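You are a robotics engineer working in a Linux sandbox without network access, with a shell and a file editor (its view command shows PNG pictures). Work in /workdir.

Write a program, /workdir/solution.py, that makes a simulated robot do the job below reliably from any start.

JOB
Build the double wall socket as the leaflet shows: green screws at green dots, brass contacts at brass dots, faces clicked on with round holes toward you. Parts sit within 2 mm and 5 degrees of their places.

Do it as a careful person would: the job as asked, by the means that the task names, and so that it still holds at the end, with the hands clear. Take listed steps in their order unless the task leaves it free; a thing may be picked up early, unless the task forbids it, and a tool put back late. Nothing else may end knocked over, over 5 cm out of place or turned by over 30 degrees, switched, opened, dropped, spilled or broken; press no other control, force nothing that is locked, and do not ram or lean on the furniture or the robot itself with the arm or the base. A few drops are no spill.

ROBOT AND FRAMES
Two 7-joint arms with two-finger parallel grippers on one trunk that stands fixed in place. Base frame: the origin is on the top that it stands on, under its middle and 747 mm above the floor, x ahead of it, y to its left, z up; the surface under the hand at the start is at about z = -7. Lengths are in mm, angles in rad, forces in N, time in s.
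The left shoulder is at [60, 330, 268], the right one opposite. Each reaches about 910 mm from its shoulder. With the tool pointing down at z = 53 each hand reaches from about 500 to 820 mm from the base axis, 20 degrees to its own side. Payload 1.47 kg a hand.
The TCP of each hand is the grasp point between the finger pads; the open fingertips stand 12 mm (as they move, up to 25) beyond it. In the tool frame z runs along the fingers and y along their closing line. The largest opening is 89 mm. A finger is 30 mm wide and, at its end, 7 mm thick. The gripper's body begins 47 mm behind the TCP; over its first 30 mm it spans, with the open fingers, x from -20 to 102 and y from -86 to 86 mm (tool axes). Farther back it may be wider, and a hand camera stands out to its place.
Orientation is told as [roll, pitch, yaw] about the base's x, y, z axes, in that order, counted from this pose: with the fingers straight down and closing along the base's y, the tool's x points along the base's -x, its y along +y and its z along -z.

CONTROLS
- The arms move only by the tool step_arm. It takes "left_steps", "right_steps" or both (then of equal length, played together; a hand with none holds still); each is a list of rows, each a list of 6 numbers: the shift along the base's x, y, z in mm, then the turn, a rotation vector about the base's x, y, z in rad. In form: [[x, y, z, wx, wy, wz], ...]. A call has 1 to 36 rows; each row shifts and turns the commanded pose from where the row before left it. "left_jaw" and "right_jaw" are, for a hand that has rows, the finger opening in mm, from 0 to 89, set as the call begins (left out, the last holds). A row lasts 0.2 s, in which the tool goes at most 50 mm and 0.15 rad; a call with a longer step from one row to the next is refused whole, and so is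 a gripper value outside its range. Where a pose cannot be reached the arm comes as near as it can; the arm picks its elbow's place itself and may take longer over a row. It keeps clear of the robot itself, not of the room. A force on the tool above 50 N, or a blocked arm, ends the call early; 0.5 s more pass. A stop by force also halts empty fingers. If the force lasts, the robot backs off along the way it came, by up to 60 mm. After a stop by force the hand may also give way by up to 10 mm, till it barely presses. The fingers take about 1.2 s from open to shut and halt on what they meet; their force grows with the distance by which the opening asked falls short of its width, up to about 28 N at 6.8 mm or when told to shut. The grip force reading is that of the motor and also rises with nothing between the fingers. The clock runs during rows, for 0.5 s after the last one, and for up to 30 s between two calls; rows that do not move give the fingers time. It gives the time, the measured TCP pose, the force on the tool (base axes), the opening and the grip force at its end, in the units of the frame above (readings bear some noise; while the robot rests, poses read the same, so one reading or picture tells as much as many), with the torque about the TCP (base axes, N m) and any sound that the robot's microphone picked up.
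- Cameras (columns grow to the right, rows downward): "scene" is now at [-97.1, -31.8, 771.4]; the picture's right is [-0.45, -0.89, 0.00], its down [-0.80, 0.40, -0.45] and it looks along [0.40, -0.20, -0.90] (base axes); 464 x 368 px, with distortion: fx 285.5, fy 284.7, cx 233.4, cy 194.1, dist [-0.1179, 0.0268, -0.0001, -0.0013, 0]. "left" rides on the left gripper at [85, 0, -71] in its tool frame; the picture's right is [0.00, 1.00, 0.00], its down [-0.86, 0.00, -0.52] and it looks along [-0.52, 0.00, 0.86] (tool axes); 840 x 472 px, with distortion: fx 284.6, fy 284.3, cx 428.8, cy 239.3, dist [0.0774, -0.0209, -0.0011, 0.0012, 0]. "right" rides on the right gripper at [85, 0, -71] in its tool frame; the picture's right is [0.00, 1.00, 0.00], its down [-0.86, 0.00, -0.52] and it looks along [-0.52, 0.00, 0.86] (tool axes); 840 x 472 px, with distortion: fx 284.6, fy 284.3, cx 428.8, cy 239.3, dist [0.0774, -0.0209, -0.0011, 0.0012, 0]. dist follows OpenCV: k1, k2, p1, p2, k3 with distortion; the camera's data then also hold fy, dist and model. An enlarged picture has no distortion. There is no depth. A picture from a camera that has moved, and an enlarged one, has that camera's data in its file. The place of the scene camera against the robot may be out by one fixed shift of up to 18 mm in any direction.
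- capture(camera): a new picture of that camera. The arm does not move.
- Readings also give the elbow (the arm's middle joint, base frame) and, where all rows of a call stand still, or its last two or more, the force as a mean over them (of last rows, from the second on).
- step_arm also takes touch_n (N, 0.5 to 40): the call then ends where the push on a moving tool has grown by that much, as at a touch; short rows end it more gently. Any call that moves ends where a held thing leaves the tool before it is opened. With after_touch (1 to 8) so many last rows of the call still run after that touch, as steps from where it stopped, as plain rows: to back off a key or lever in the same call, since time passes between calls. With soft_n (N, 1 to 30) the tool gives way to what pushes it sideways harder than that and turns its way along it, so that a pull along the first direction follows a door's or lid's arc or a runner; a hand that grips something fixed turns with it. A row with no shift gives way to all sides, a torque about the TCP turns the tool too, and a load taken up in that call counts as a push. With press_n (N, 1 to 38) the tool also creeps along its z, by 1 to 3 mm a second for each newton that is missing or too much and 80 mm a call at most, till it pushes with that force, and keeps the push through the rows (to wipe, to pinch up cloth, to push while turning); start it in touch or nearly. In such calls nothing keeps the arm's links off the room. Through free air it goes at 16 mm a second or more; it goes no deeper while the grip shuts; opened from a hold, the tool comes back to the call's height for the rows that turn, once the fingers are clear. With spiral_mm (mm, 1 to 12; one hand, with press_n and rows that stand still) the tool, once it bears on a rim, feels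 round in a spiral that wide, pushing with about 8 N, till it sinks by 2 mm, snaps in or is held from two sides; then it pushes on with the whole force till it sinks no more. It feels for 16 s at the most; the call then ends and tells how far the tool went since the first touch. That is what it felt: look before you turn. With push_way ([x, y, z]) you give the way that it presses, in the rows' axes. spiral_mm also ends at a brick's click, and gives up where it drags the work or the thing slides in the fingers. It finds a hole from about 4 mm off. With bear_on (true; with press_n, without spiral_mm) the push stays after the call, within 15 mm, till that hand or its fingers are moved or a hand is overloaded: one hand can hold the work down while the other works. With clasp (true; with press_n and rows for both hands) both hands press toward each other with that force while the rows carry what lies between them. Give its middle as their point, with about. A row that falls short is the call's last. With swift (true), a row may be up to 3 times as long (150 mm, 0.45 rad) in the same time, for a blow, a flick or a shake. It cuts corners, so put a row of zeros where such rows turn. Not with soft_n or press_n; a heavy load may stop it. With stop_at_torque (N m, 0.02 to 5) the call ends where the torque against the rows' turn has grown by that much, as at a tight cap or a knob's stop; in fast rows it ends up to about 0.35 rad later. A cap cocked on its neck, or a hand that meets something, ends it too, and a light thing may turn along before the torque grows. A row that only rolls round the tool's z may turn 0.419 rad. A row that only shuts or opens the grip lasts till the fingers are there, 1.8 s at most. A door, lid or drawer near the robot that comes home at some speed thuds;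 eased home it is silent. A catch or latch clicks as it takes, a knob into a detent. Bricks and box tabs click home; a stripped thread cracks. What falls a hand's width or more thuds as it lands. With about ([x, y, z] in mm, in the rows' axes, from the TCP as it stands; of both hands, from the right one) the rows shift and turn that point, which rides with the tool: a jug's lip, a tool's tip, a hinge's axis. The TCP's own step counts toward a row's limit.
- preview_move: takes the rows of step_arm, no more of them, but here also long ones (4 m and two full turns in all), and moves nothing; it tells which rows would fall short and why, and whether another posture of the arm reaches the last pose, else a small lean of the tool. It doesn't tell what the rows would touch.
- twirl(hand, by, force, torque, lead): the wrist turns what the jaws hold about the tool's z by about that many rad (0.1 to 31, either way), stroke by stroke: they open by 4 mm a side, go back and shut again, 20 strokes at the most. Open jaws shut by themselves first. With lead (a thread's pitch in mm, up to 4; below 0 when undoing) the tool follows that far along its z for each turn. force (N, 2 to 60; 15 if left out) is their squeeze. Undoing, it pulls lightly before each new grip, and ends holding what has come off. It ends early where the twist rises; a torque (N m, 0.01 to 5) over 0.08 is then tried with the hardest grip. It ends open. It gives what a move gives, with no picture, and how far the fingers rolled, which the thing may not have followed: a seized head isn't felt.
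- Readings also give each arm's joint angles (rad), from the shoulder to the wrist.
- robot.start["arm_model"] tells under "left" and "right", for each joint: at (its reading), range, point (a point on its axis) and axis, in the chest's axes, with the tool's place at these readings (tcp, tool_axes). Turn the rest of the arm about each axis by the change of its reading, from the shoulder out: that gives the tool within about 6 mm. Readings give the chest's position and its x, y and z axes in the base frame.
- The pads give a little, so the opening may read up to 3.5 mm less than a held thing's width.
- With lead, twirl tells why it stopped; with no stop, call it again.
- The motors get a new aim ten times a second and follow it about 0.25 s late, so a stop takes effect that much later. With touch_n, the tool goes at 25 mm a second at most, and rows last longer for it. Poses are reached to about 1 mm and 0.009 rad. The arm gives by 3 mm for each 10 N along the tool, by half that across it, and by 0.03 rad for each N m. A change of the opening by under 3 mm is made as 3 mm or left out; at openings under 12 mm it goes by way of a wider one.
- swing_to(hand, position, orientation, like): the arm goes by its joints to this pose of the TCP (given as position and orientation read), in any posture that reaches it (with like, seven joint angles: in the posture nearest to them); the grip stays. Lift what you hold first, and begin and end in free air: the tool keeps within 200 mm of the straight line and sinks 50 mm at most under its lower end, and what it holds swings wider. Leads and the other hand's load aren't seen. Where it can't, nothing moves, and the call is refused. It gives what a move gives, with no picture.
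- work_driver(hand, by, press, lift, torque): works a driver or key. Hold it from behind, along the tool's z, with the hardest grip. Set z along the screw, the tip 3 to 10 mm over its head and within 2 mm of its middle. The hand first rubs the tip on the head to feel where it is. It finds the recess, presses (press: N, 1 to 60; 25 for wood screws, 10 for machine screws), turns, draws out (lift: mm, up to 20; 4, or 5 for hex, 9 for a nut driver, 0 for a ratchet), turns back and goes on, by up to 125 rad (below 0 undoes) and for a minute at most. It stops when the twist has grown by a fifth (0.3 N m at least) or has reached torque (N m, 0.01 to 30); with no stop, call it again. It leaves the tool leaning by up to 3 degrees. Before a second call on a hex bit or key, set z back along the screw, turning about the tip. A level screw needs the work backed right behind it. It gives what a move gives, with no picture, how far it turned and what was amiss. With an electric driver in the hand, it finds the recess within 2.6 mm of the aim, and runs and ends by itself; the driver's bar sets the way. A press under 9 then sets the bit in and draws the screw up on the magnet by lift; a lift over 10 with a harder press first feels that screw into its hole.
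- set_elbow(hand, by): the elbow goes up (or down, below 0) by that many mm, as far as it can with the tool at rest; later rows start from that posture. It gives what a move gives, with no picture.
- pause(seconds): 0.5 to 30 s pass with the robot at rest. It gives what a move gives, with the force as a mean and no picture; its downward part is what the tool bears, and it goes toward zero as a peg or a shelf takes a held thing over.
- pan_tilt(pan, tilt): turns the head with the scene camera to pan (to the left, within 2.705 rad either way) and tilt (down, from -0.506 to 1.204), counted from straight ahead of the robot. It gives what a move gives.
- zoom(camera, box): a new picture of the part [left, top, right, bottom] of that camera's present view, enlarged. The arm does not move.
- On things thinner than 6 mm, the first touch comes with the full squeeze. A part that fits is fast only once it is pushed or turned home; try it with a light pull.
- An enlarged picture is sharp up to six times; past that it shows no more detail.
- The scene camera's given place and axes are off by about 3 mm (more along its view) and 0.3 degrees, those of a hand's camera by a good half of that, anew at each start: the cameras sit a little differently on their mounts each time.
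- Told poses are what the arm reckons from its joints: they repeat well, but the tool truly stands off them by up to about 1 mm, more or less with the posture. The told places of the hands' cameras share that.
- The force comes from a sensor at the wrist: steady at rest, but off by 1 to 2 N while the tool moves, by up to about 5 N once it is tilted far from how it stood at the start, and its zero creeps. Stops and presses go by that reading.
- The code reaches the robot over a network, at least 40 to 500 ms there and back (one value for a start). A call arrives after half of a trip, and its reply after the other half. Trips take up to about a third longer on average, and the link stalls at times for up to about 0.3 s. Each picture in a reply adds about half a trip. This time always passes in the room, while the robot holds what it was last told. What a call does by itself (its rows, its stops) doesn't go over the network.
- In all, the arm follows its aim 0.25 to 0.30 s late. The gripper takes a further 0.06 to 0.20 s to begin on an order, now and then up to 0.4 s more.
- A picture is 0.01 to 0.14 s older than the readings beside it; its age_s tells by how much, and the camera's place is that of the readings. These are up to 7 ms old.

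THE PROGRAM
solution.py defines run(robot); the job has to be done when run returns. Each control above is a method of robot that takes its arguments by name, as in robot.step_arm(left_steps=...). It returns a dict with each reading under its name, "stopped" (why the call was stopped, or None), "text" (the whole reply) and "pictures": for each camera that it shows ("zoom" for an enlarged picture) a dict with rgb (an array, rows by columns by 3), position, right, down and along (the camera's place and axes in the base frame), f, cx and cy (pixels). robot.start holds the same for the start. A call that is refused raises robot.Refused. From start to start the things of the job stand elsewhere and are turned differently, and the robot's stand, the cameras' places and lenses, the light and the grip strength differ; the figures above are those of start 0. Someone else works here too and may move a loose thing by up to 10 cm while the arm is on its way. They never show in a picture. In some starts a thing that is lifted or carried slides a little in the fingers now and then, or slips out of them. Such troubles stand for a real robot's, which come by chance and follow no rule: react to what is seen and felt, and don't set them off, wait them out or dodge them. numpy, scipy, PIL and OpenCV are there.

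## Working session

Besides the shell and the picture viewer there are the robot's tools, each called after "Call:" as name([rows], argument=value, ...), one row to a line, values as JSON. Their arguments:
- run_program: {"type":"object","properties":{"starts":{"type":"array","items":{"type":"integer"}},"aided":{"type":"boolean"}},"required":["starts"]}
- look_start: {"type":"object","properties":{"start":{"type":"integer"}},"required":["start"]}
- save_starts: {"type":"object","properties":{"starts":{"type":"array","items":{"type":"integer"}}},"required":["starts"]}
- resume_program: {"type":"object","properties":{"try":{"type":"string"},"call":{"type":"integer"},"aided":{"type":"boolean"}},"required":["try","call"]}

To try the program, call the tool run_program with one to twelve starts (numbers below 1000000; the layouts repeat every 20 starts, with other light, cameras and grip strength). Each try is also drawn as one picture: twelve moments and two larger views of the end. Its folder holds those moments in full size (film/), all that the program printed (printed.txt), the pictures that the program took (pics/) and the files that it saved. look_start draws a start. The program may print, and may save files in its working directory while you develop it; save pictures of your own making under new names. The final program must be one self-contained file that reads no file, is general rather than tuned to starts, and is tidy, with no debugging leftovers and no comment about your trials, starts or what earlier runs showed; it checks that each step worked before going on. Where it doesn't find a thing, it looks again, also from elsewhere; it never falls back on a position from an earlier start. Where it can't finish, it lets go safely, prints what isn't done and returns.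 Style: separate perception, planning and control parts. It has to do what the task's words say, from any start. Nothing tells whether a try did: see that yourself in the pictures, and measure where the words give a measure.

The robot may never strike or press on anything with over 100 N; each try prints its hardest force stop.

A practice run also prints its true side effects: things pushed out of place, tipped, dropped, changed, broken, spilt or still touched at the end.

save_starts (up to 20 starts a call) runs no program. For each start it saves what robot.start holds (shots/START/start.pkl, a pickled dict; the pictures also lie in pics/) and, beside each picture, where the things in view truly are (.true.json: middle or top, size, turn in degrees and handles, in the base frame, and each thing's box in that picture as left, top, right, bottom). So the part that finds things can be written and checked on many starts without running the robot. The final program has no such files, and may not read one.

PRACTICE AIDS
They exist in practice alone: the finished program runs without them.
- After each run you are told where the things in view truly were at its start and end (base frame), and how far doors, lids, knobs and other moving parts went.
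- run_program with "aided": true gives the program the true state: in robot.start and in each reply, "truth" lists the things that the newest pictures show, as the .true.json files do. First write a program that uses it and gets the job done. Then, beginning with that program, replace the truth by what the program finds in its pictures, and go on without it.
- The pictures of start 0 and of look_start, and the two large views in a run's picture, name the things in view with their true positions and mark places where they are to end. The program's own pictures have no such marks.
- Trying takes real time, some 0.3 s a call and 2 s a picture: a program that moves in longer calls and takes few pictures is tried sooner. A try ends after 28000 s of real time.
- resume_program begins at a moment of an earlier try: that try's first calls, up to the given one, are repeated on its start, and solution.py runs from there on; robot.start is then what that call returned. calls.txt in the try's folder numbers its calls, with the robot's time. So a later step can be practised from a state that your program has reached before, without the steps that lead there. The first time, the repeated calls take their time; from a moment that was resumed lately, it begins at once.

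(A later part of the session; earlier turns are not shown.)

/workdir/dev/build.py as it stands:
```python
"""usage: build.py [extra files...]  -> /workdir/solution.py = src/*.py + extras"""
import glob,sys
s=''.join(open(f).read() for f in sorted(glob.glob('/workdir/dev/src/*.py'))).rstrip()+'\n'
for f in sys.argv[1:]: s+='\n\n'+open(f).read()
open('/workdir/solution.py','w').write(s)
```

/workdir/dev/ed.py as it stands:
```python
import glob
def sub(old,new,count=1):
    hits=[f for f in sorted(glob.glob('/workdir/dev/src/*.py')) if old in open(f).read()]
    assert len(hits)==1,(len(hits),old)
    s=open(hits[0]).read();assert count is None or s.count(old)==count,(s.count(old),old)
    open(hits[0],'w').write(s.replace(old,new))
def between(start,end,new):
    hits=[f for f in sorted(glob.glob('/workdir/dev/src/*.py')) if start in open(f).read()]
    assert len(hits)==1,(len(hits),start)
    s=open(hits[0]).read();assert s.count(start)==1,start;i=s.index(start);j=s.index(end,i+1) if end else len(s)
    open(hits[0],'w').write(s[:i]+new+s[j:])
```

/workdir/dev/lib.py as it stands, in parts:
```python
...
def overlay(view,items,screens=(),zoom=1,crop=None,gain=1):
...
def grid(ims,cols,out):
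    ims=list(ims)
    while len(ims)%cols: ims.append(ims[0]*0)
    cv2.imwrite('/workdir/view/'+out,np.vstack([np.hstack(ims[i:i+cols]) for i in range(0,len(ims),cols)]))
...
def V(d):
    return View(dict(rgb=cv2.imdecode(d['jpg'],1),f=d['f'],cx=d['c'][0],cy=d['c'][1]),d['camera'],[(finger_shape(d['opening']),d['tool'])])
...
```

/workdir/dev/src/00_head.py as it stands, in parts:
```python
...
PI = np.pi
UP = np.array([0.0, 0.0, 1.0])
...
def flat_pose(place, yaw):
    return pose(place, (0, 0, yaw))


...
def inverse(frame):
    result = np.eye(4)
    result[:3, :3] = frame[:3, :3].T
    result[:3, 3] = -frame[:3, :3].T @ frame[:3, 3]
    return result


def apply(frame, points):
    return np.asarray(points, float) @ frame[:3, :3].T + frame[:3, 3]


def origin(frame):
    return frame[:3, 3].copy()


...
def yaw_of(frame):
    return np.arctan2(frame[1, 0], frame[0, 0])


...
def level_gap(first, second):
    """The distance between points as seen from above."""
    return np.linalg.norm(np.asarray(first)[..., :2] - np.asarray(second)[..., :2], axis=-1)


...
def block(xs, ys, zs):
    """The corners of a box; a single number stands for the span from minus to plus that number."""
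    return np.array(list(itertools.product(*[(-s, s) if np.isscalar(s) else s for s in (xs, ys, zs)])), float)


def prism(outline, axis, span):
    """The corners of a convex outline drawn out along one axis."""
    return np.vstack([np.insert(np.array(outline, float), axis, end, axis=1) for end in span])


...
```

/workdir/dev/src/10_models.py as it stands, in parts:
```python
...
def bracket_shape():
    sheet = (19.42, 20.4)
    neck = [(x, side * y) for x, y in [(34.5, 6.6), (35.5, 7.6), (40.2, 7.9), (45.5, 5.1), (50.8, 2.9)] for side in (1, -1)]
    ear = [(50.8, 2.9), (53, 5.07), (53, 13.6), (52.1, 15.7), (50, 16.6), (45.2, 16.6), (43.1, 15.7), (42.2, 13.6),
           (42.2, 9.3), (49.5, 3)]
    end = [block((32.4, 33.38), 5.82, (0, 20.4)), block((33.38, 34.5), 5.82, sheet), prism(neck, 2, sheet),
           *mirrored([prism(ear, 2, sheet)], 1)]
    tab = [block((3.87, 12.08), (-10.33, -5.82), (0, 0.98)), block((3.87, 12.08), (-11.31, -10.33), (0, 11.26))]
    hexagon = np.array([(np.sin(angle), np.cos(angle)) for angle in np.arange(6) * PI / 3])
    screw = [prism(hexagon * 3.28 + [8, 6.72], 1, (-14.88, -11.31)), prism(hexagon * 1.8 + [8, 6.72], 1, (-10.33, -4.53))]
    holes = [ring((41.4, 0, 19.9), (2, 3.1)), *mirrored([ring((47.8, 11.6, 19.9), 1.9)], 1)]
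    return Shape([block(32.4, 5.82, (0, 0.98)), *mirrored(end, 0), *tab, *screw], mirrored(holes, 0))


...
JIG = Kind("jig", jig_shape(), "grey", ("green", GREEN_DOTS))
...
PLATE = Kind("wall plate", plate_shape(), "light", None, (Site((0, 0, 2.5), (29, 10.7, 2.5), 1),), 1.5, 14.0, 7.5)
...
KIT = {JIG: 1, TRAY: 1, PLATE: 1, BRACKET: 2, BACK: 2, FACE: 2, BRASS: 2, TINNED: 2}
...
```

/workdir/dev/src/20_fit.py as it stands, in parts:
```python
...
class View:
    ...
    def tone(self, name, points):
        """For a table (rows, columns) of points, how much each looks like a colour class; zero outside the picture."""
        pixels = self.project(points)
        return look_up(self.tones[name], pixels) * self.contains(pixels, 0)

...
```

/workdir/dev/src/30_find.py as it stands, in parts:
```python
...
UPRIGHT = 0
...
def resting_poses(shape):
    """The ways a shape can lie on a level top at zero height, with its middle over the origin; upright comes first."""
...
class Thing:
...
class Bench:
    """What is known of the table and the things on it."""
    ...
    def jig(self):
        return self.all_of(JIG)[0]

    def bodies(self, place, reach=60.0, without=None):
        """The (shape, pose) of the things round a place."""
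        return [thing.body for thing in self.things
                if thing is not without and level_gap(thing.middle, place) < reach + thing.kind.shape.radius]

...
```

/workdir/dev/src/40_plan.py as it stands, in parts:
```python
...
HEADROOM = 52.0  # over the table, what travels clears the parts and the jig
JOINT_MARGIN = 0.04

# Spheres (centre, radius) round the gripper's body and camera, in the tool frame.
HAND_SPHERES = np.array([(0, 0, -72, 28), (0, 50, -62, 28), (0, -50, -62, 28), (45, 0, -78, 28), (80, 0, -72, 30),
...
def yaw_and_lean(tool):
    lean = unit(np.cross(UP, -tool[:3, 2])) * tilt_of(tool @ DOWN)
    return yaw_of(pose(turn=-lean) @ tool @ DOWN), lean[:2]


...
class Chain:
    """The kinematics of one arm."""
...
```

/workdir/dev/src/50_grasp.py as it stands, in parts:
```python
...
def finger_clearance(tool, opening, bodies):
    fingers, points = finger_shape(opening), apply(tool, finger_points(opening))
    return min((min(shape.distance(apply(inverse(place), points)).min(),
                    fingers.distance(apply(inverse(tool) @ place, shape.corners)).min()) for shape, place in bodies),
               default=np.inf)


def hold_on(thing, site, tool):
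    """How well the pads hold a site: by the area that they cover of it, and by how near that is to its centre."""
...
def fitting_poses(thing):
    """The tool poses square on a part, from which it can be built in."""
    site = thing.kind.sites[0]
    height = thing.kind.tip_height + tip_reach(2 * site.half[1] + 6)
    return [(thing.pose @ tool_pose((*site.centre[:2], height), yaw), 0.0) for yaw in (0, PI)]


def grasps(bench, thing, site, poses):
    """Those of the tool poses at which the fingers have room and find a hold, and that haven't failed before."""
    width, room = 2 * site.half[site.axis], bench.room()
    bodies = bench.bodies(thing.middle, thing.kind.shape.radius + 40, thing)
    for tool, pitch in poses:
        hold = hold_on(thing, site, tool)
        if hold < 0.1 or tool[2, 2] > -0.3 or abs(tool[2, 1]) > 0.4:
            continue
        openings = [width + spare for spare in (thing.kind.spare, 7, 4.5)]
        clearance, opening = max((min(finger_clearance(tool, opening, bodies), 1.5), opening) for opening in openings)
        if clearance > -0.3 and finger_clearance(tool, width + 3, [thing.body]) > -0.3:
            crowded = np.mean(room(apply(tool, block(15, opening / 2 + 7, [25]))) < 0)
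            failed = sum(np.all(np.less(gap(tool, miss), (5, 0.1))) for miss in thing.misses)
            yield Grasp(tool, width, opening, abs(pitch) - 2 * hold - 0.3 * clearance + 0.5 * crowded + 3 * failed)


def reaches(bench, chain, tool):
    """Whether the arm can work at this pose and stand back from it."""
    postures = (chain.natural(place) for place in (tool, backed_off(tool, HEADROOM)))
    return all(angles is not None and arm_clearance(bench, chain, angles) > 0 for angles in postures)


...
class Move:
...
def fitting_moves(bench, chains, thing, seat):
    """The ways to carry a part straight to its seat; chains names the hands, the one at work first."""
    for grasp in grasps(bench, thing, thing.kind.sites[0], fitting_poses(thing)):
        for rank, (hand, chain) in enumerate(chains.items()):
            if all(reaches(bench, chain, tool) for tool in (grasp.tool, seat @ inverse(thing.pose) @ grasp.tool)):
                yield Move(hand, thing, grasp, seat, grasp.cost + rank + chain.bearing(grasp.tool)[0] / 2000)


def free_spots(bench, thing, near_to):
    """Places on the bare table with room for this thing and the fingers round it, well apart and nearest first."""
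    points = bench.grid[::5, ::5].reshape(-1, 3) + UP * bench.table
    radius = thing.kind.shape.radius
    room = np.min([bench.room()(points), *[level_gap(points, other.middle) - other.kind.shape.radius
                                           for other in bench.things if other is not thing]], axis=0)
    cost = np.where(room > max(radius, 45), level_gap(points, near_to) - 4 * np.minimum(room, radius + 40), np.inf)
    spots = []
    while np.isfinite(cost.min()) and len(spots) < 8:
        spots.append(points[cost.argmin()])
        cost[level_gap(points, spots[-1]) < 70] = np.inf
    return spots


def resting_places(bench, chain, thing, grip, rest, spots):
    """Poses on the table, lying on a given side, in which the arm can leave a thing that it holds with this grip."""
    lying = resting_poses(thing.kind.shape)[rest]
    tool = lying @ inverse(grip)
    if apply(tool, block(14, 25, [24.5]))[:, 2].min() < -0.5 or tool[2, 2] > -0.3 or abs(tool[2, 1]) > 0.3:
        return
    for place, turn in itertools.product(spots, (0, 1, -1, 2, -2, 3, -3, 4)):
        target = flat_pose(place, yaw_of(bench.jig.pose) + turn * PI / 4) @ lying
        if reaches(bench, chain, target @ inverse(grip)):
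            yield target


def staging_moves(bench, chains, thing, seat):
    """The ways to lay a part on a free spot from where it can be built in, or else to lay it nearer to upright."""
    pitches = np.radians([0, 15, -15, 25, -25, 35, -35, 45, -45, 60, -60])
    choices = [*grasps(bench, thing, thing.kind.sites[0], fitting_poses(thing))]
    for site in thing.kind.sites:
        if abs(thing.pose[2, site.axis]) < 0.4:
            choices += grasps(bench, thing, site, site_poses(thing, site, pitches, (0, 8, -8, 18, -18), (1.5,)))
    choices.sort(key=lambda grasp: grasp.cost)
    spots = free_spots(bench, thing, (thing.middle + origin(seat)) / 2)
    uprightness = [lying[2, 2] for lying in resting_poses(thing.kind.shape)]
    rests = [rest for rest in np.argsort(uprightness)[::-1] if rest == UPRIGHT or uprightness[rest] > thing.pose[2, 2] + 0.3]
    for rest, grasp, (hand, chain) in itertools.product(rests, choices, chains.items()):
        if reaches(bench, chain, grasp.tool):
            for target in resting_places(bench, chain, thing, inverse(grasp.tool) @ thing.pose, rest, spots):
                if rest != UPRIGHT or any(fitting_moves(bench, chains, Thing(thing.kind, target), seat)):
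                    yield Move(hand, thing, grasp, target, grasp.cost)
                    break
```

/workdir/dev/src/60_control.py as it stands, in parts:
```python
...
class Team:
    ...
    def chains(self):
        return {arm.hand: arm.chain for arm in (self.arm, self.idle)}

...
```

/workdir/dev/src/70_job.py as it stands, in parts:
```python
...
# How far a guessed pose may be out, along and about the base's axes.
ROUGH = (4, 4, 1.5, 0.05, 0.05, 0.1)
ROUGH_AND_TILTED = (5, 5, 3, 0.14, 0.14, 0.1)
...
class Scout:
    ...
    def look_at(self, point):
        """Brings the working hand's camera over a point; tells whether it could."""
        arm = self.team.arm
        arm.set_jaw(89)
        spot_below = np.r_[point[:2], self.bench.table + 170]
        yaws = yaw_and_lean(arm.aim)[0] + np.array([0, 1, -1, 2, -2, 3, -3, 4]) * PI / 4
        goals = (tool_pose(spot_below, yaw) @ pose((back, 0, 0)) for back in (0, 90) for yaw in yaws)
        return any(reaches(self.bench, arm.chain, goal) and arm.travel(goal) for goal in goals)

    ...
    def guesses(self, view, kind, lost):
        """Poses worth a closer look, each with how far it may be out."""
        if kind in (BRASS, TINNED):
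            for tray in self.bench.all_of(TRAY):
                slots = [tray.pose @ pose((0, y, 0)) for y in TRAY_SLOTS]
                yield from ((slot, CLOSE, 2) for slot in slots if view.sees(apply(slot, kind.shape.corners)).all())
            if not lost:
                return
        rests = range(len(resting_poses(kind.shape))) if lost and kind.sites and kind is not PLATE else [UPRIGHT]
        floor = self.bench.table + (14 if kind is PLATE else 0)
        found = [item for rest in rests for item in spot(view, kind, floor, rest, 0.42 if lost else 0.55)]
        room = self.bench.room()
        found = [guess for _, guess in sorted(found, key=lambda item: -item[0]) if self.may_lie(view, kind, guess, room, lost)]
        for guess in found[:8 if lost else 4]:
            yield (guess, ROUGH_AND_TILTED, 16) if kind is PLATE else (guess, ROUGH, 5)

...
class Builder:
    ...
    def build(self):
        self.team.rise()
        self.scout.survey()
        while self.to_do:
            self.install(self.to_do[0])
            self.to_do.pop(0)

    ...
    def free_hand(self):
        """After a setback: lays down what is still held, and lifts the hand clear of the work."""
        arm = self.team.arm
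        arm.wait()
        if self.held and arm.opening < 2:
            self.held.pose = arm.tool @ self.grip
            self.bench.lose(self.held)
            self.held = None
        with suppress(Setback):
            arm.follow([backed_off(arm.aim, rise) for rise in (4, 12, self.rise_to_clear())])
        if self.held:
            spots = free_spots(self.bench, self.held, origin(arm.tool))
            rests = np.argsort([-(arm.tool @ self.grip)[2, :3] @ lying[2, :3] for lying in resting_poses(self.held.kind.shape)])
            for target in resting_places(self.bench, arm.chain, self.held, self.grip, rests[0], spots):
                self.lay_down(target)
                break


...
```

Call:
run_program(starts=[12], aided=true)

```text
start 12: the program ran to its end; ended at 388 s after 129 calls; force stops 0; side effects: none; picture: runs/015_start12/film.png
truly, at the start (base frame, mm): socket bracket middle [383.0, 338.0, 8.0], turned -5.0 degrees; socket back middle [461.0, 397.0, 6.0], turned 18.0 degrees; tinned contact middle [266.0, 14.0, 13.0], turned -9.0 degrees; socket bracket middle [355.0, 459.0, 8.0], turned -154.0 degrees; socket back middle [215.0, 481.0, 6.0], turned 47.0 degrees; brass contact middle [270.0, 44.0, 13.0], turned -9.0 degrees; wall plate middle [199.0, -123.0, 13.0], turned -35.0 degrees; socket face middle [423.0, -141.0, 7.0], turned -102.0 degrees; socket face middle [291.0, 583.0, 7.0], turned -178.0 degrees; leaflet middle [658.0, 175.0, 130.0], turned -98.0 degrees; zinc bracket middle [407.0, -246.0, 8.0], turned 5.0 degrees; zinc bracket middle [273.0, -216.0, 8.0], turned 70.0 degrees
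truly, at the end (base frame, mm): socket bracket middle [383.0, 338.0, 8.0], turned -5.0 degrees; socket back middle [461.0, 397.0, 6.0], turned 18.0 degrees; brass contact middle [275.0, 73.0, 13.0], turned -9.0 degrees; tinned contact middle [266.0, 14.0, 13.0], turned -9.0 degrees; socket bracket middle [355.0, 459.0, 8.0], turned -154.0 degrees; socket back middle [215.0, 481.0, 6.0], turned 47.0 degrees; brass contact middle [270.0, 44.0, 13.0], turned -9.0 degrees; tinned contact middle [261.0, -16.0, 13.0], turned -9.0 degrees; wall plate middle [199.0, -123.0, 13.0], turned -35.0 degrees; socket face middle [423.0, -141.0, 7.0], turned -102.0 degrees; socket face middle [291.0, 583.0, 7.0], turned -178.0 degrees; zinc bracket middle [187.0, -870.0, 8.0], turned -107.0 degrees; zinc bracket middle [328.0, -745.0, 8.0], turned -19.0 degrees; zinc bracket middle [331.0, -665.0, 8.0], turned 165.0 degrees; bare zinc bracket middle [311.0, -823.0, 8.0], turned 162.0 degrees
bracket: there is no way to take a bracket
bracket: there is no way to take a bracket
bracket: there is no way to take a bracket
bracket: there is no way to take a bracket
bracket: there is no way to take a bracket
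bracket: there is no way to take a bracket
bracket: there is no way to take a bracket
bracket: there is no way to take a bracket
bracket: there is no way to take a bracket
bracket: there is no way to take a bracket
bracket: there is no way to take a bracket
bracket: there is no way to take a bracket
Stopped: a bracket could not be built in. Not built in: bracket, bracket, back, back, brass contact, brass contact, tinned contact, tinned contact, face, face, wall plate.
calls 129 views 45 real 480 cpu 221
```

```bash
cd /workdir
grep -v "  fit " runs/015_start12/log.txt | cut -c1-190 | head -90
```

```text
   4    4.0 v-1  >survey
   4    4.0 v-1   >travel [120.2, 709.98, 370.0, 180.0, 0.0, 90.0]
   6    8.5 v-1   <travel True 
   7    9.6 v-1   >travel [340.0, -60.0, 350.0, 180.0, 0.0, 180.0]
   9   12.4 v-1   <travel True 
   9   12.4 v-1   >calibrate
  21   24.4 v3    <calibrate None [0.57, -0.21, 0.3, -0.01, 0.06, -0.08]
  21   24.4 v3    >look_round None
  23   24.4 v5       looks jig True grey:0.99 warm:0.00 table:0.01 mark 1.00
  24   24.4 v6       looks tray True warm:0.77 warm:0.77 table:0.02 mark 0.00
  26   24.4 v8       looks bracket False brass:0.77 warm:0.75 table:0.19 mark 0.00
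  29   24.4 v11      looks back True dark:0.87 warm:0.01 table:0.13 mark 1.00
  30   24.4 v12      looks face True light:0.62 warm:0.00 table:0.00 mark 1.00
  33   24.4 v15      looks brass contact False brass:0.67 warm:0.11 table:0.00 mark 0.00
  34   24.4 v16      looks brass contact False brass:0.52 warm:0.19 table:0.00 mark 0.00
  35   24.4 v17      looks brass contact True brass:0.99 warm:0.93 table:0.00 mark 0.00
  36   24.4 v18      looks brass contact True brass:0.98 warm:0.92 table:0.00 mark 0.00
  37   24.4 v19      looks tinned contact True silver:0.99 warm:0.10 table:0.00 mark 0.00
  38   24.4 v20      looks tinned contact True silver:1.00 warm:0.19 table:0.00 mark 0.00
  38   24.4 v20   >travel [270.0, -90.0, 350.0, 180.0, 0.0, 0.0]
  40   43.2 v20   <travel True 
  40   43.2 v20   >swing [270.0, -90.0, 350.0, 180.0, 0.0, 0.0] [ 0.9 -0.5 -0.   2.2  0.   1.5  0.9]
  41   45.1 v20   >look_round None
  43   45.1 v22      looks wall plate True light:0.88 warm:0.00 table:0.00 mark 0.00
  45   45.1 v24      looks bracket False brass:0.63 warm:0.00 table:0.11 mark 0.00
  46   45.1 v25   >travel [380.0, -400.0, 350.0, 180.0, 0.0, 0.0]
  48   53.4 v25   <travel True 
  48   53.4 v25   >swing [380.0, -400.0, 350.0, 180.0, 0.0, 0.0] [-0.2 -0.5  0.   2.2  0.   1.5 -0.2]
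  49   55.5 v25   >look_round None
  52   55.5 v28      looks bracket False brass:0.68 warm:0.56 table:0.26 mark 0.00
  53   55.5 v29   >travel [440.0, -330.0, 350.0, 180.0, 0.0, 90.0]
  55   63.9 v29   <travel True 
  55   63.9 v29   >look_round None
  57   63.9 v31      looks bracket False brass:0.79 warm:0.00 table:0.04 mark -0.00
  58   63.9 v32   >travel [120.0, -710.02, 370.0, -180.0, 0.0, -90.0]
  60   74.0 v32   <travel True 
  61   75.0 v32   >travel [340.0, 60.0, 350.0, 180.0, 0.0, 180.0]
  64   84.5 v32   <travel True 
  64   84.5 v32   >swing [340.0, 60.0, 350.0, 180.0, 0.0, 180.0] [ 0.8 -0.3 -0.   2.  -0.   1.4 -2.4]
  65   86.1 v32   >calibrate
  77   98.2 v36   <calibrate None [0.64, -0.53, 0.08, 0.06, 0.05, 0.14]
  77   98.2 v36   >look_round None
  79   98.2 v38      looks bracket True brass:0.76 warm:0.69 table:0.06 mark 0.60
  80   98.2 v39      looks bracket True brass:0.81 warm:0.73 table:0.03 mark 0.50
  80   98.2 v39   >travel [270.0, 90.0, 350.0, 180.0, 0.0, -0.0]
  82  108.5 v39   <travel True 
  82  108.5 v39   >swing [270.0, 90.0, 350.0, 180.0, 0.0, -0.0] [ 0.9 -0.5 -0.   2.2 -0.   1.5  0.9]
  83  110.3 v39   >look_round None
  85  110.3 v41      looks back True dark:0.80 warm:0.00 table:0.20 mark 1.00
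  86  110.3 v42      looks face True light:0.68 warm:0.03 table:0.00 mark 1.00
  86  110.3 v42   >travel [380.0, 400.0, 350.0, 180.0, 0.0, -0.0]
  88  116.2 v42   <travel True 
  88  116.2 v42   >swing [380.0, 400.0, 350.0, 180.0, 0.0, -0.0] [-0.2 -0.5 -0.   2.2 -0.   1.5 -0.2]
  89  118.2 v42   >look_round None
  90  118.2 v43   >travel [440.0, 330.0, 350.0, -180.0, 0.0, -90.0]
  92  123.3 v43   <travel True 
  92  123.3 v43   >look_round None
  93  123.3 v44  <survey None table -2.6 missing [] leaflets [[448.0, -552.0, -6.0, 0.0, 0.0, -6.88], [568.0, 198.0, -6.0, 0.0, 0.0, -6.88], [436.0, -600.0, -2.6, 0.0, 0.0, -9.17]]
        jig@[329.17, 220.96, 9.4, -0.0, 0.0, -8.99]
        tray@[268.23, 27.97, 12.29, -0.0, -0.0, 171.01]
        back@[461.83, 396.28, -2.34, 0.0, -0.0, 17.74]
        face@[423.74, -141.22, -3.5, 0.0, -0.0, -101.78]
        brass contact@[270.37, 41.24, 11.5, -0.0, 0.0, 170.97]
        brass contact@[275.32, 70.95, 9.36, -0.0, 0.0, 170.83]
        tinned contact@[261.28, -16.91, 11.98, 3.56, 0.04, 170.98]
        tinned contact@[265.8, 12.1, 11.6, -0.0, 0.0, 170.96]
        wall plate@[199.44, -122.63, 8.43, 0.29, 12.09, 54.99]
        bracket@[383.67, 336.79, -2.44, 0.0, -0.0, -5.28]
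        bracket@[356.38, 459.81, -3.62, -0.0, 0.0, -154.22]
        back@[215.03, 480.84, -2.02, 0.0, 0.0, 46.99]
        face@[291.17, 584.05, -3.32, -0.0, -0.0, -178.27]
  93  123.3 v44  >install bracket(0, 26.0, 0)
  93  123.3 v44   >attempt bracket(0, 26.0, 0)
  93  123.3 v44    >stage bracket@[383.67, 336.79, -2.44, 0.0, -0.0, -5.28] [333.24, 246.64, 9.4, -0.0, 0.0, -8.99]
  93  123.3 v44     !stage there is no way to take a bracket
  93  123.3 v44    !attempt there is no way to take a bracket
  93  123.3 v44   >free_hand
  95  141.5 v44   >attempt bracket(0, 26.0, 0)
  95  141.5 v44    >stage bracket@[383.67, 336.79, -2.44, 0.0, -0.0, -5.28] [333.24, 246.64, 9.4, -0.0, 0.0, -8.99]
  95  141.5 v44     !stage there is no way to take a bracket
  95  141.5 v44    !attempt there is no way to take a bracket
  95  141.5 v44   >free_hand
  97  161.1 v44   >attempt bracket(0, 26.0, 0)
  97  161.1 v44    >stage bracket@[383.67, 336.79, -2.44, 0.0, -0.0, -5.28] [333.24, 246.64, 9.4, -0.0, 0.0, -8.99]
  97  161.1 v44     !stage there is no way to take a bracket
  97  161.1 v44    !attempt there is no way to take a bracket
  97  161.1 v44   >free_hand
  99  180.7 v44   >attempt bracket(0, 26.0, 0)
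  99  180.7 v44    >stage bracket@[383.67, 336.79, -2.44, 0.0, -0.0, -5.28] [333.24, 246.64, 9.4, -0.0, 0.0, -8.99]
  99  180.7 v44     !stage there is no way to take a bracket
```

```bash
cd /workdir/dev; cat >> lib.py <<'E'
KINDS={k.name:k for k in KIT}
def load(run):
    return pickle.load(open(sorted(glob.glob(f'/workdir/runs/*{run}/views.pkl'))[-1],'rb'))
def bench_of(o,i=-1):
    b=Bench();d=o[i];b.table=d['table'];b.leaflets=d['leaflets'];b.things=[Thing(KINDS[n],p,s) for n,p,s in d['things']]
    P=b.grid+UP*b.table
    for e in o[:i%len(o)+1]:
        if e['f']<400 and e['tool'][2,3]>120:
            v=V(e);b.bare|=(level_gap(P,origin(v.camera))<1.2*(v.camera[2,3]-b.table))&(v.tone('table',P)>.7)
    return b
_st=pickle.load(open('/workdir/shots/0/start.pkl','rb'));CH={h:Chain(_st,h) for h in('left','right')}
def show(o,i,size=(840,475),things=None,gain=1):
    d=o[i];v=V(d);th=things if things is not None else [(KINDS[n].shape,p) for n,p,s in o[min(i+1,len(o)-1)]['things']]
    im=cv2.resize(overlay(v,th,gain=gain),size,interpolation=cv2.INTER_AREA);cv2.putText(im,str(i),(5,20),0,.7,(0,255,255),2);return im
E
python3 - <<'E'
from lib import *
o=load('015_start12');b=bench_of(o)
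for t in b.things[2:]:
    site=t.kind.sites[0];w=2*site.half[1]
    for tool,_ in fitting_poses(t)[:1]:
        t0=time.time();h=hold_on(t,site,tool);c=finger_clearance(tool,w+3,[t.body]);t1=time.time()
        print(t.kind.name,h,c,finger_clearance(tool,w+7,b.bodies(t.middle,80,t)),[reaches(b,ch,tool) for ch in CH.values()],round(t1-t0,4),round(time.time()-t1,4))
grid([show(o,i,(630,356)) for i in(5,6,17,19,22,38)],2,'a.png')
E
ls ../runs/015_start12/pics | wc -l
```

```text
back 0.8056979454064971 1.4699993 21.472534 [True, False] 0.0062 0.011
face 0.8032876369060603 1.4599991 inf [True, True] 0.0003 0.0033
brass contact 0.637484690037826 1.52 5.1755924 [True, True] 0.0052 0.0086
brass contact 0.637484690037826 1.52 3.0419273 [True, True] 0.0003 0.0036
tinned contact 0.637484690037826 1.52 4.8475924 [True, True] 0.0002 0.0033
tinned contact 0.637484690037826 1.52 5.276699 [True, True] 0.0002 0.0033
wall plate 0.6879540645091724 1.5 inf [True, False] 0.0053 0.0074
bracket 0.5115574081091323 -2.1699996 22.867416 [False, False] 0.0053 0.0094
bracket 0.5115574081091323 -2.1699996 55.579285 [True, False] 0.0003 0.0052
back 0.8056979454064971 1.4699993 inf [False, False] 0.0003 0.0041
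face 0.8032876369060603 1.4599991 inf [True, False] 0.0002 0.005
100
```

View /workdir/view/a.png

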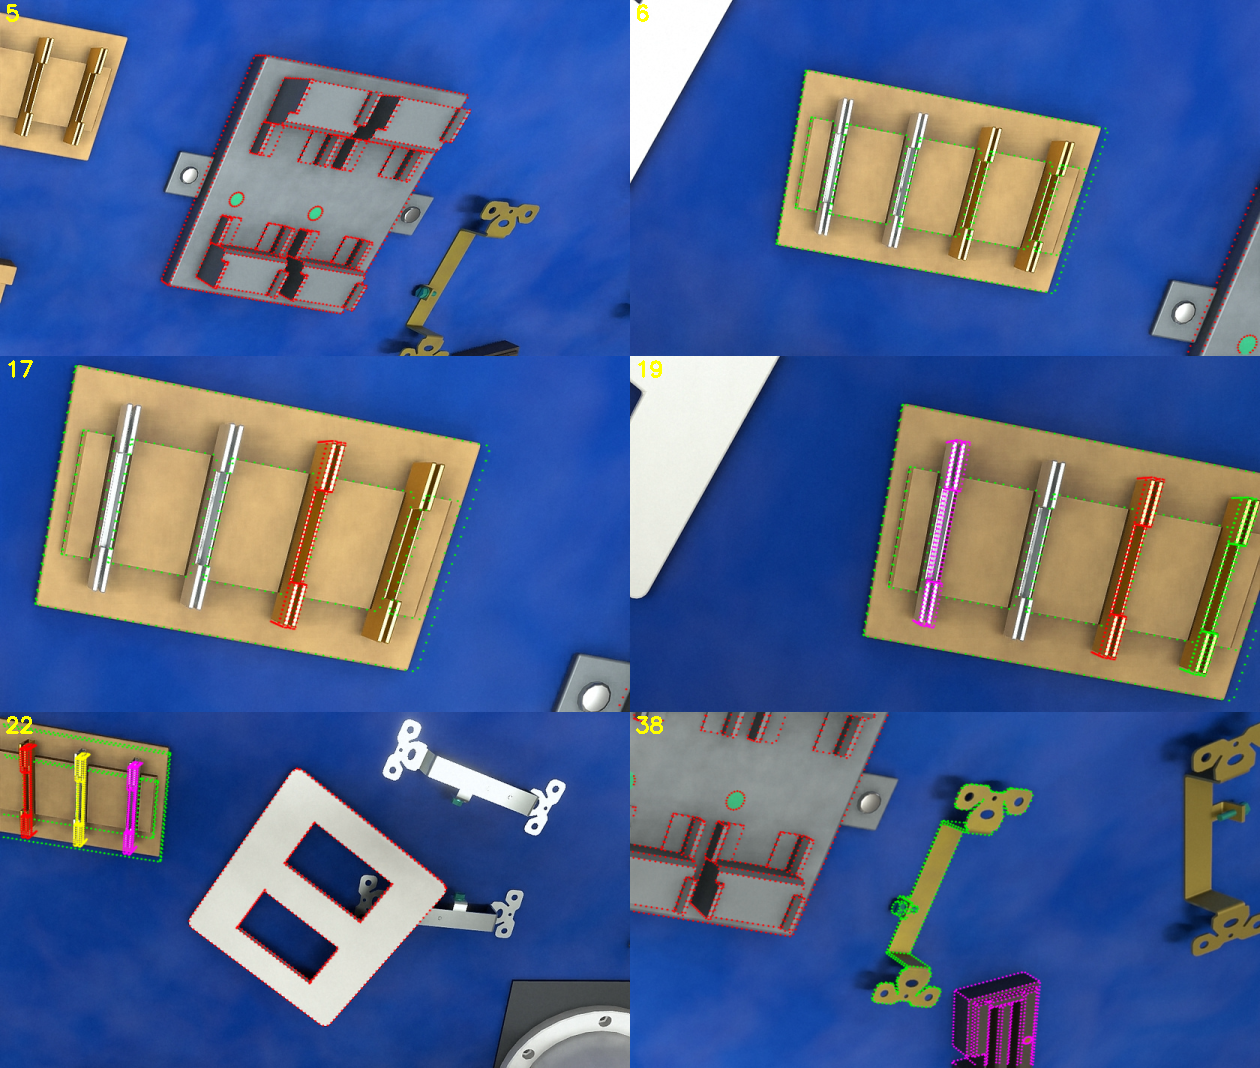

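```bash
cd /workdir/dev; python3 - <<'E'
from ed import *
sub('''    screw = [prism(hexagon * 3.28 + [8, 6.72], 1, (-14.88, -11.31)), prism(hexagon * 1.8 + [8, 6.72], 1, (-10.33, -4.53))]
''','''    screw_head = prism(hexagon * 3.28 + [8, 6.72], 1, (-14.88, -11.31))
''')
sub("*tab, *screw]","*tab, screw_head]")
sub("yield (guess, ROUGH_AND_TILTED, 16) if kind is PLATE else (guess, ROUGH, 5)","yield (guess, ROUGH_AND_TILTED, 16) if kind is PLATE else (guess, ROUGH, 7 if lost or kind is JIG else 1)")
sub("ROUGH = (4, 4, 1.5, 0.05, 0.05, 0.1)","ROUGH = (4, 4, 1, 0.03, 0.03, 0.1)")
between("def resting_places(","def staging_moves(",'''def resting_places(bench, shape, rest, spots):
    """Poses in which a shape lies on a given side at these spots."""
    return [flat_pose(place, yaw_of(bench.jig.pose) + turn) @ resting_poses(shape)[rest] for place in spots for turn in TURNS]


def within_reach(bench, chain, grip, targets):
    """Those of a thing's resting places in which the arm can leave it when it holds it with this grip."""
    for target in targets:
        tool = target @ inverse(grip)
        if apply(tool, block(13, 10, [24.5]))[:, 2].min() > bench.table - 1 and is_steep(tool) and reaches(bench, chain, tool):
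            yield target


''')
between("    for rest, grasp, (hand, chain) in itertools.product(rests",None,'''    for rest in rests:
        targets = [target for target in resting_places(bench, thing.kind.shape, rest, spots)
                   if rest != UPRIGHT or any(fitting_moves(bench, chains, Thing(thing.kind, target), seat))]
        for grasp, (hand, chain) in itertools.product(choices, chains.items()):
            if reaches(bench, chain, grasp.tool):
                for target in within_reach(bench, chain, inverse(grasp.tool) @ thing.pose, targets):
                    yield Move(hand, thing, grasp, target, grasp.cost)

''')
sub("if hold < 0.1 or tool[2, 2] > -0.3 or abs(tool[2, 1]) > 0.4:","if hold < 0.1 or not is_steep(tool):")
sub('''def grasps(bench''','''def is_steep(tool):
    """Whether the fingers point down far enough, and close levelly enough, to work on the table."""
    return tool[2, 2] < -0.3 and abs(tool[2, 1]) < 0.4


def grasps(bench''')
sub("JOINT_MARGIN = 0.04\n","JOINT_MARGIN = 0.04\nTURNS = np.array([0, 1, -1, 2, -2, 3, -3, 4]) * PI / 4\n")
sub("yaws = yaw_and_lean(arm.aim)[0] + np.array([0, 1, -1, 2, -2, 3, -3, 4]) * PI / 4","yaws = yaw_and_lean(arm.aim)[0] + TURNS")
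sub('''            for target in resting_places(self.bench, arm.chain, self.held, self.grip, rests[0], spots):
''','''            targets = resting_places(self.bench, self.held.kind.shape, rests[0], spots)
            for target in within_reach(self.bench, arm.chain, self.grip, targets):
''')
sub("len(spots) < 8","len(spots) < 6")
E
python3 build.py x_log.py
```

```text
(no output)
```

Call:
run_program(starts=[12])

```text
start 12: the program ran to its end; ended at 480 s after 235 calls; force stops 0; side effects: ws bracket2 is still touched; picture: runs/016_start12/film.png
truly, at the start (base frame, mm): socket bracket middle [383.0, 338.0, 8.0], turned -5.0 degrees; socket back middle [461.0, 397.0, 6.0], turned 18.0 degrees; tinned contact middle [266.0, 14.0, 13.0], turned -9.0 degrees; socket bracket middle [355.0, 459.0, 8.0], turned -154.0 degrees; socket back middle [215.0, 481.0, 6.0], turned 47.0 degrees; brass contact middle [270.0, 44.0, 13.0], turned -9.0 degrees; wall plate middle [199.0, -123.0, 13.0], turned -35.0 degrees; socket face middle [423.0, -141.0, 7.0], turned -102.0 degrees; socket face middle [291.0, 583.0, 7.0], turned -178.0 degrees; leaflet middle [658.0, 175.0, 130.0], turned -98.0 degrees; zinc bracket middle [407.0, -246.0, 8.0], turned 5.0 degrees; zinc bracket middle [273.0, -216.0, 8.0], turned 70.0 degrees
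truly, at the end (base frame, mm): socket bracket middle [383.0, 338.0, 8.0], turned -5.0 degrees; socket back middle [461.0, 397.0, 6.0], turned 18.0 degrees; brass contact middle [275.0, 73.0, 13.0], turned -9.0 degrees; tinned contact middle [266.0, 14.0, 13.0], turned -9.0 degrees; socket bracket middle [332.0, 249.0, 112.0], turned -9.0 degrees; socket back middle [215.0, 481.0, 6.0], turned 47.0 degrees; brass contact middle [270.0, 44.0, 13.0], turned -9.0 degrees; tinned contact middle [261.0, -16.0, 13.0], turned -9.0 degrees; wall plate middle [199.0, -123.0, 13.0], turned -35.0 degrees; socket face middle [423.0, -141.0, 7.0], turned -102.0 degrees; socket face middle [291.0, 583.0, 7.0], turned -178.0 degrees; leaflet middle [658.0, 175.0, 130.0], turned -98.0 degrees; zinc bracket middle [187.0, -870.0, 8.0], turned -107.0 degrees; zinc bracket middle [328.0, -745.0, 8.0], turned -19.0 degrees; zinc bracket middle [331.0, -665.0, 8.0], turned 165.0 degrees; bare zinc bracket middle [311.0, -823.0, 8.0], turned 162.0 degrees
bracket: the bracket doesn't go into its seat
bracket: the bracket doesn't go into its seat
bracket: the jig isn't seen
Stopped: there is no way for a bracket to its place. Not built in: bracket, bracket, back, back, brass contact, brass contact, tinned contact, tinned contact, face, face, wall plate.
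calls 235 views 69 real 458 cpu 20
```

```bash
cd /workdir; uptime; sed -n '/<survey/,$p' runs/016_start12/log.txt | cut -c1-190 | head -75; head -c 600 runs/016_start12/calls.txt; ls -l --time-style=full-iso runs/016_start12/pics | grep png | sed -n '1,4p;30,36p' | cut -c24-
```

```text
 23:55:31 up  1:19,  0 users,  load average: 0.00, 0.11, 0.21
  92  123.8 v43  <survey None table -2.5 missing [] leaflets [[448.0, -552.0, -6.0, 0.0, 0.0, -6.88], [568.0, 198.0, -6.0, 0.0, 0.0, -6.88], [436.0, -600.0, -2.46, 0.0, 0.0, -9.17]]
        jig@[329.13, 220.89, 9.54, -0.0, 0.0, -9.0]
        tray@[267.33, 28.77, 2.77, 0.0, 0.0, 170.97]
        back@[461.86, 396.37, -2.33, 0.0, -0.0, 17.73]
        face@[423.54, -141.23, -3.13, 0.0, -0.0, -101.77]
        brass contact@[270.38, 43.55, 2.47, -0.0, -0.0, 170.97]
        brass contact@[275.33, 73.04, 3.16, -0.0, -0.0, 170.98]
        tinned contact@[260.76, -15.9, 3.05, 3.71, -0.09, 170.97]
        tinned contact@[265.8, 13.75, 2.71, 0.0, -0.0, 170.94]
        wall plate@[199.13, -123.25, 8.67, 0.3, 12.11, 54.99]
        bracket@[383.49, 336.99, -2.24, 0.0, -0.0, -5.23]
        bracket@[355.87, 459.16, -2.72, -0.0, 0.0, -154.08]
        back@[214.13, 481.51, -1.96, 0.0, 0.0, 47.02]
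        face@[290.29, 584.1, -2.63, -0.0, -0.0, -178.3]
  92  123.8 v43  >install bracket(0, 26.0, 0)
  92  123.8 v43   >attempt bracket(0, 26.0, 0)
  92  123.8 v43    >take left bracket@[355.87, 459.16, -2.72, -0.0, 0.0, -154.08] tool[343.17, 467.0, 25.46, -0.0, 0.0, -154.08] w4.6 o20.6 c-1.19 ->[333.2, 246.57, 9.54, -0.0, 0.0, -9.0]
  93  126.4 v43     >travel [343.17, 467.0, 77.46, -180.0, -0.0, 25.92]
  95  131.9 v43     <travel True 
  95  131.9 v43     >confirm bracket@[355.87, 459.16, -2.72, -0.0, 0.0, -154.08]
  96  131.9 v44        fit bracket fit[355.01, 459.31, -2.3, -0.12, -0.01, -153.89] s0.75 n335 d [ 0.7 -0.5  0.4 -0.1 -0.   0.2]
  96  131.9 v44        fit bracket fit[355.01, 459.28, -2.35, 0.07, 0.01, 26.12] s0.66 n323 d [-0.7  0.5  0.4  0.1  0.   0.2]
  96  131.9 v44        looks bracket True brass:0.85 warm:0.55 table:0.03 mark 1.00
  97  133.8 v44     >feel [342.29, 467.08, 31.88, -180.0, 0.0, 26.11]
  98  136.0 v44     <feel False tool [340.6, 466.8, 32.1, 0.11, -0.23, -153.84] off [-1.69 -0.28  0.22] F [0.1 0.4 0. ] o 20.4
  98  136.0 v44     >feel [342.29, 467.08, 25.88, -180.0, 0.0, 26.11] 1.0
  99  138.1 v44     <feel False tool [341.0, 467.0, 26.2, 0.11, -0.11, -153.84] off [-1.29 -0.08  0.32] F [0.2 0.6 0.3] o 20.4
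 103  142.5 v45     >measure_grip . bracket@[355.47, 458.96, 49.81, -0.29, 0.4, -153.72] [8.0, 12.6, 28.18, 180.0, 0.0, 180.0]
 103  142.5 v45        fit bracket fit[356.59, 459.64, 48.88, -0.24, 0.29, -154.12] s0.62 n211 d [-1.3 -0.1 -0.9  0.  -0.1 -0.4]
 103  142.5 v45     <measure_grip [9.3, 12.49, 29.12, -179.95, 0.11, -179.6] 
 103  142.5 v45    >insert bracket(0, 26.0, 0)
 103  142.5 v45     >carry_over [333.2, 246.57, 9.54, -0.0, 0.0, -9.0]
 103  142.5 v45      >travel [340.59, 232.85, 78.66, -179.95, -0.11, 171.4] (188, 3) .
 105  150.4 v45      <travel True 
 105  150.4 v45      >swing [340.59, 232.85, 78.66, -179.95, -0.11, 171.4] [ 0.3 -0.3 -0.   2.8  0.   0.6 -3. ]
 107  151.8 v46     >measure_grip . bracket@[332.78, 246.73, 49.78, -0.18, 0.17, -8.88] [9.3, 12.49, 29.12, -179.95, 0.11, -179.6]
 107  151.8 v46        fit bracket fit[332.76, 246.3, 50.01, -0.04, 0.12, -8.81] s0.67 n209 d [ 0.  -0.4  0.2  0.1 -0.1  0.1]
 107  151.8 v46     <measure_grip [9.26, 12.06, 28.88, -179.8, 0.17, -179.67] 
 107  151.8 v46     >measure_work .
 107  151.8 v46        fit jig fit[328.99, 221.26, 8.74, 0.01, -0.3, -9.02] s0.66 n900 d [-0.2  0.3 -0.8  0.  -0.3 -0. ]
 107  151.8 v46        fit jig fit[328.9, 221.29, 8.8, -0.0, -0.25, -9.02] s0.66 n900 d [-0.1  0.   0.1 -0.   0.   0. ]
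 107  151.8 v46     <measure_work None jig [328.9, 221.29, 8.8, -0.0, -0.25, -9.02] 
 107  151.8 v46     >settle [340.29, 233.75, 74.9, -179.8, 0.08, 171.31]
 108  154.3 v46     <settle None tool [340.6, 233.4, 75.3, -0.0, -0.11, -8.48] off [ 0.16 -0.18  0.2 ] F [0.  0.5 0.4] o 4.8
 108  154.3 v46     >feel [340.29, 233.75, 35.74, -179.8, 0.08, 171.31] 0.7
 110  165.9 v46     <feel True tool [341.1, 234.3, 42.9, 0.11, -0.11, -8.48] off [ 0.79  0.58 -0.  ] F [-0.2  1.6  1. ] o 4.8
 112  167.9 v47     >measure_grip . bracket@[333.5, 246.68, 49.89, 0.2, -0.34, -8.81] [9.26, 12.06, 28.88, -179.8, 0.17, -179.67]
 112  167.9 v47        fit bracket fit[333.58, 247.13, 49.91, 0.17, -0.28, -8.79] s0.65 n213 d [ 0.   0.5  0.  -0.   0.   0. ]
 112  167.9 v47     <measure_grip [9.25, 12.51, 28.87, -179.83, 0.11, -179.69] 
 112  167.9 v47     >measure_work .
 112  167.9 v47        fit jig fit[329.04, 221.52, 8.9, -0.01, -0.25, -9.0] s0.66 n900 d [ 0.1  0.2  0.1 -0.   0.   0. ]
 112  167.9 v47        fit jig fit[329.02, 221.53, 8.91, -0.01, -0.23, -9.0] s0.66 n900 d [-0.  0.  0. -0.  0.  0.]
 112  167.9 v47     <measure_work None jig [329.02, 221.53, 8.91, -0.01, -0.23, -9.0] 
 112  167.9 v47     >settle [340.29, 233.54, 74.9, -179.82, 0.12, 171.31]
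 113  170.4 v47     <settle None tool [340.6, 233.4, 74.8, -0.0, -0.11, -8.48] off [ 0.16 -0.07 -0.05] F [ 0.1  0.1 -0.2] o 4.8
 113  170.4 v47     >feel [340.29, 233.54, 35.83, -179.82, 0.12, 171.31] 0.7
 115  182.0 v47     <feel True tool [341.0, 234.3, 42.7, 0.11, -0.11, -8.48] off [ 0.69  0.77 -0.  ] F [0.3 1.6 0.5] o 4.8
 117  184.0 v48     >measure_grip . bracket@[333.38, 247.43, 50.11, 0.17, -0.28, -8.79] [9.25, 12.51, 28.87, -179.83, 0.11, -179.69]
 117  184.0 v48        fit bracket fit[333.29, 247.24, 49.98, 0.26, -0.3, -8.79] s0.65 n208 d [-0.1 -0.2 -0.1  0.1 -0.  -0. ]
 117  184.0 v48     <measure_grip [9.31, 12.32, 29.0, -179.74, 0.13, -179.69] 
 117  184.0 v48     >measure_work .
 117  184.0 v48        fit jig fit[329.09, 221.46, 8.83, -0.02, -0.28, -9.01] s0.66 n900 d [ 0.1 -0.1 -0.1 -0.  -0.  -0. ]
 117  184.0 v48        fit jig fit[329.08, 221.46, 8.84, -0.02, -0.27, -9.01] s0.66 n900 d [-0.  0.  0.  0.  0. -0.]
 117  184.0 v48     <measure_work None jig [329.08, 221.46, 8.84, -0.02, -0.27, -9.01] 
 117  184.0 v48     >settle [341.04, 233.61, 74.9, -179.73, 0.14, 171.3]
 118  186.5 v48     <settle None tool [340.9, 233.4, 75.5, -0.0, -0.11, -8.48] off [-0.07 -0.1   0.3 ] F [ 0.2  0.3 -0.2] o 4.8
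 118  186.5 v48     >feel [341.04, 233.61, 35.91, -179.73, 0.14, 171.3] 0.7
 120  198.1 v48     <feel True tool [340.8, 233.9, 43.1, 0.11, -0.11, -8.48] off [-0.23  0.31  0.  ] F [0.1 2.3 0.6] o 4.8
 122  200.1 v49     >measure_grip . bracket@[334.06, 246.75, 49.58, 0.26, -0.24, -8.79] [9.31, 12.32, 29.0, -179.74, 0.13, -179.69]
 122  200.1 v49        fit bracket fit[334.13, 246.81, 49.71, 0.24, -0.24, -8.81] s0.66 n208 d [ 0.1  0.1  0.1 -0.   0.  -0. ]
 122  200.1 v49     <measure_grip [9.26, 12.38, 28.87, -179.76, 0.13, -179.67] 
 122  200.1 v49     >measure_work .
 122  200.1 v49        fit jig fit[328.88, 221.41, 8.74, -0.0, -0.27, -9.03] s0.66 n900 d [-0.2 -0.1 -0.1  0.  -0.  -0. ]
 122  200.1 v49        fit jig fit[328.87, 221.42, 8.74, 0.0, -0.26, -9.03] s0.66 n900 d [-0.  0.  0.  0.  0.  0.]
 122  200.1 v49     <measure_work None jig [328.87, 221.42, 8.74, 0.0, -0.26, -9.03] 
1 0.2 s capture
2 0.7 s capture
3 2.6 s step_arm
4 4.0 s step_arm
5 4.3 s preview_move
6 8.5 s step_arm
7 9.6 s step_arm
8 9.9 s preview_move
9 12.4 s step_arm
10 14.5 s step_arm
11 15.5 s step_arm
12 15.8 s zoom
13 17.4 s step_arm
14 18.5 s step_arm
15 18.8 s zoom
16 20.8 s step_arm
17 21.9 s step_arm
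18 22.1 s zoom
19 23.7 s step_arm
20 24.7 s step_arm
21 25.1 s zoom
22 25.6 s zoom
23 26.7 s zoom
24 27.7 s zoom
25 29.3 s zoom
26 29.8 s zoom
27 30.3 s zoom
28 30.8 s zoom
29 32.0 s zoom
30 33.1 s zoom
31 33.8 s zoom
32 34.2 s zoom
33 34.8 s zoom
34 35.2 s zoom
35 35.7 s zoom
36 36.2 s zoom
37 t 501869 1970-01-01 00:00:00.000000000 +0000 000_left.png
t 575499 1970-01-01 00:00:00.000000000 +0000 000_right.png
t 299604 1970-01-01 00:00:00.000000000 +0000 000_scene.png
t 499981 1970-01-01 00:00:00.000000000 +0000 001_left.png
t 511283 1970-01-01 00:00:00.000000000 +0000 052_zoom.png
t 627778 1970-01-01 00:00:00.000000000 +0000 058_zoom.png
t 529153 1970-01-01 00:00:00.000000000 +0000 059_zoom.png
t 504926 1970-01-01 00:00:00.000000000 +0000 060_zoom.png
t 585418 1970-01-01 00:00:00.000000000 +0000 061_zoom.png
t 584355 1970-01-01 00:00:00.000000000 +0000 065_zoom.png
t 470943 1970-01-01 00:00:00.000000000 +0000 066_zoom.png
```

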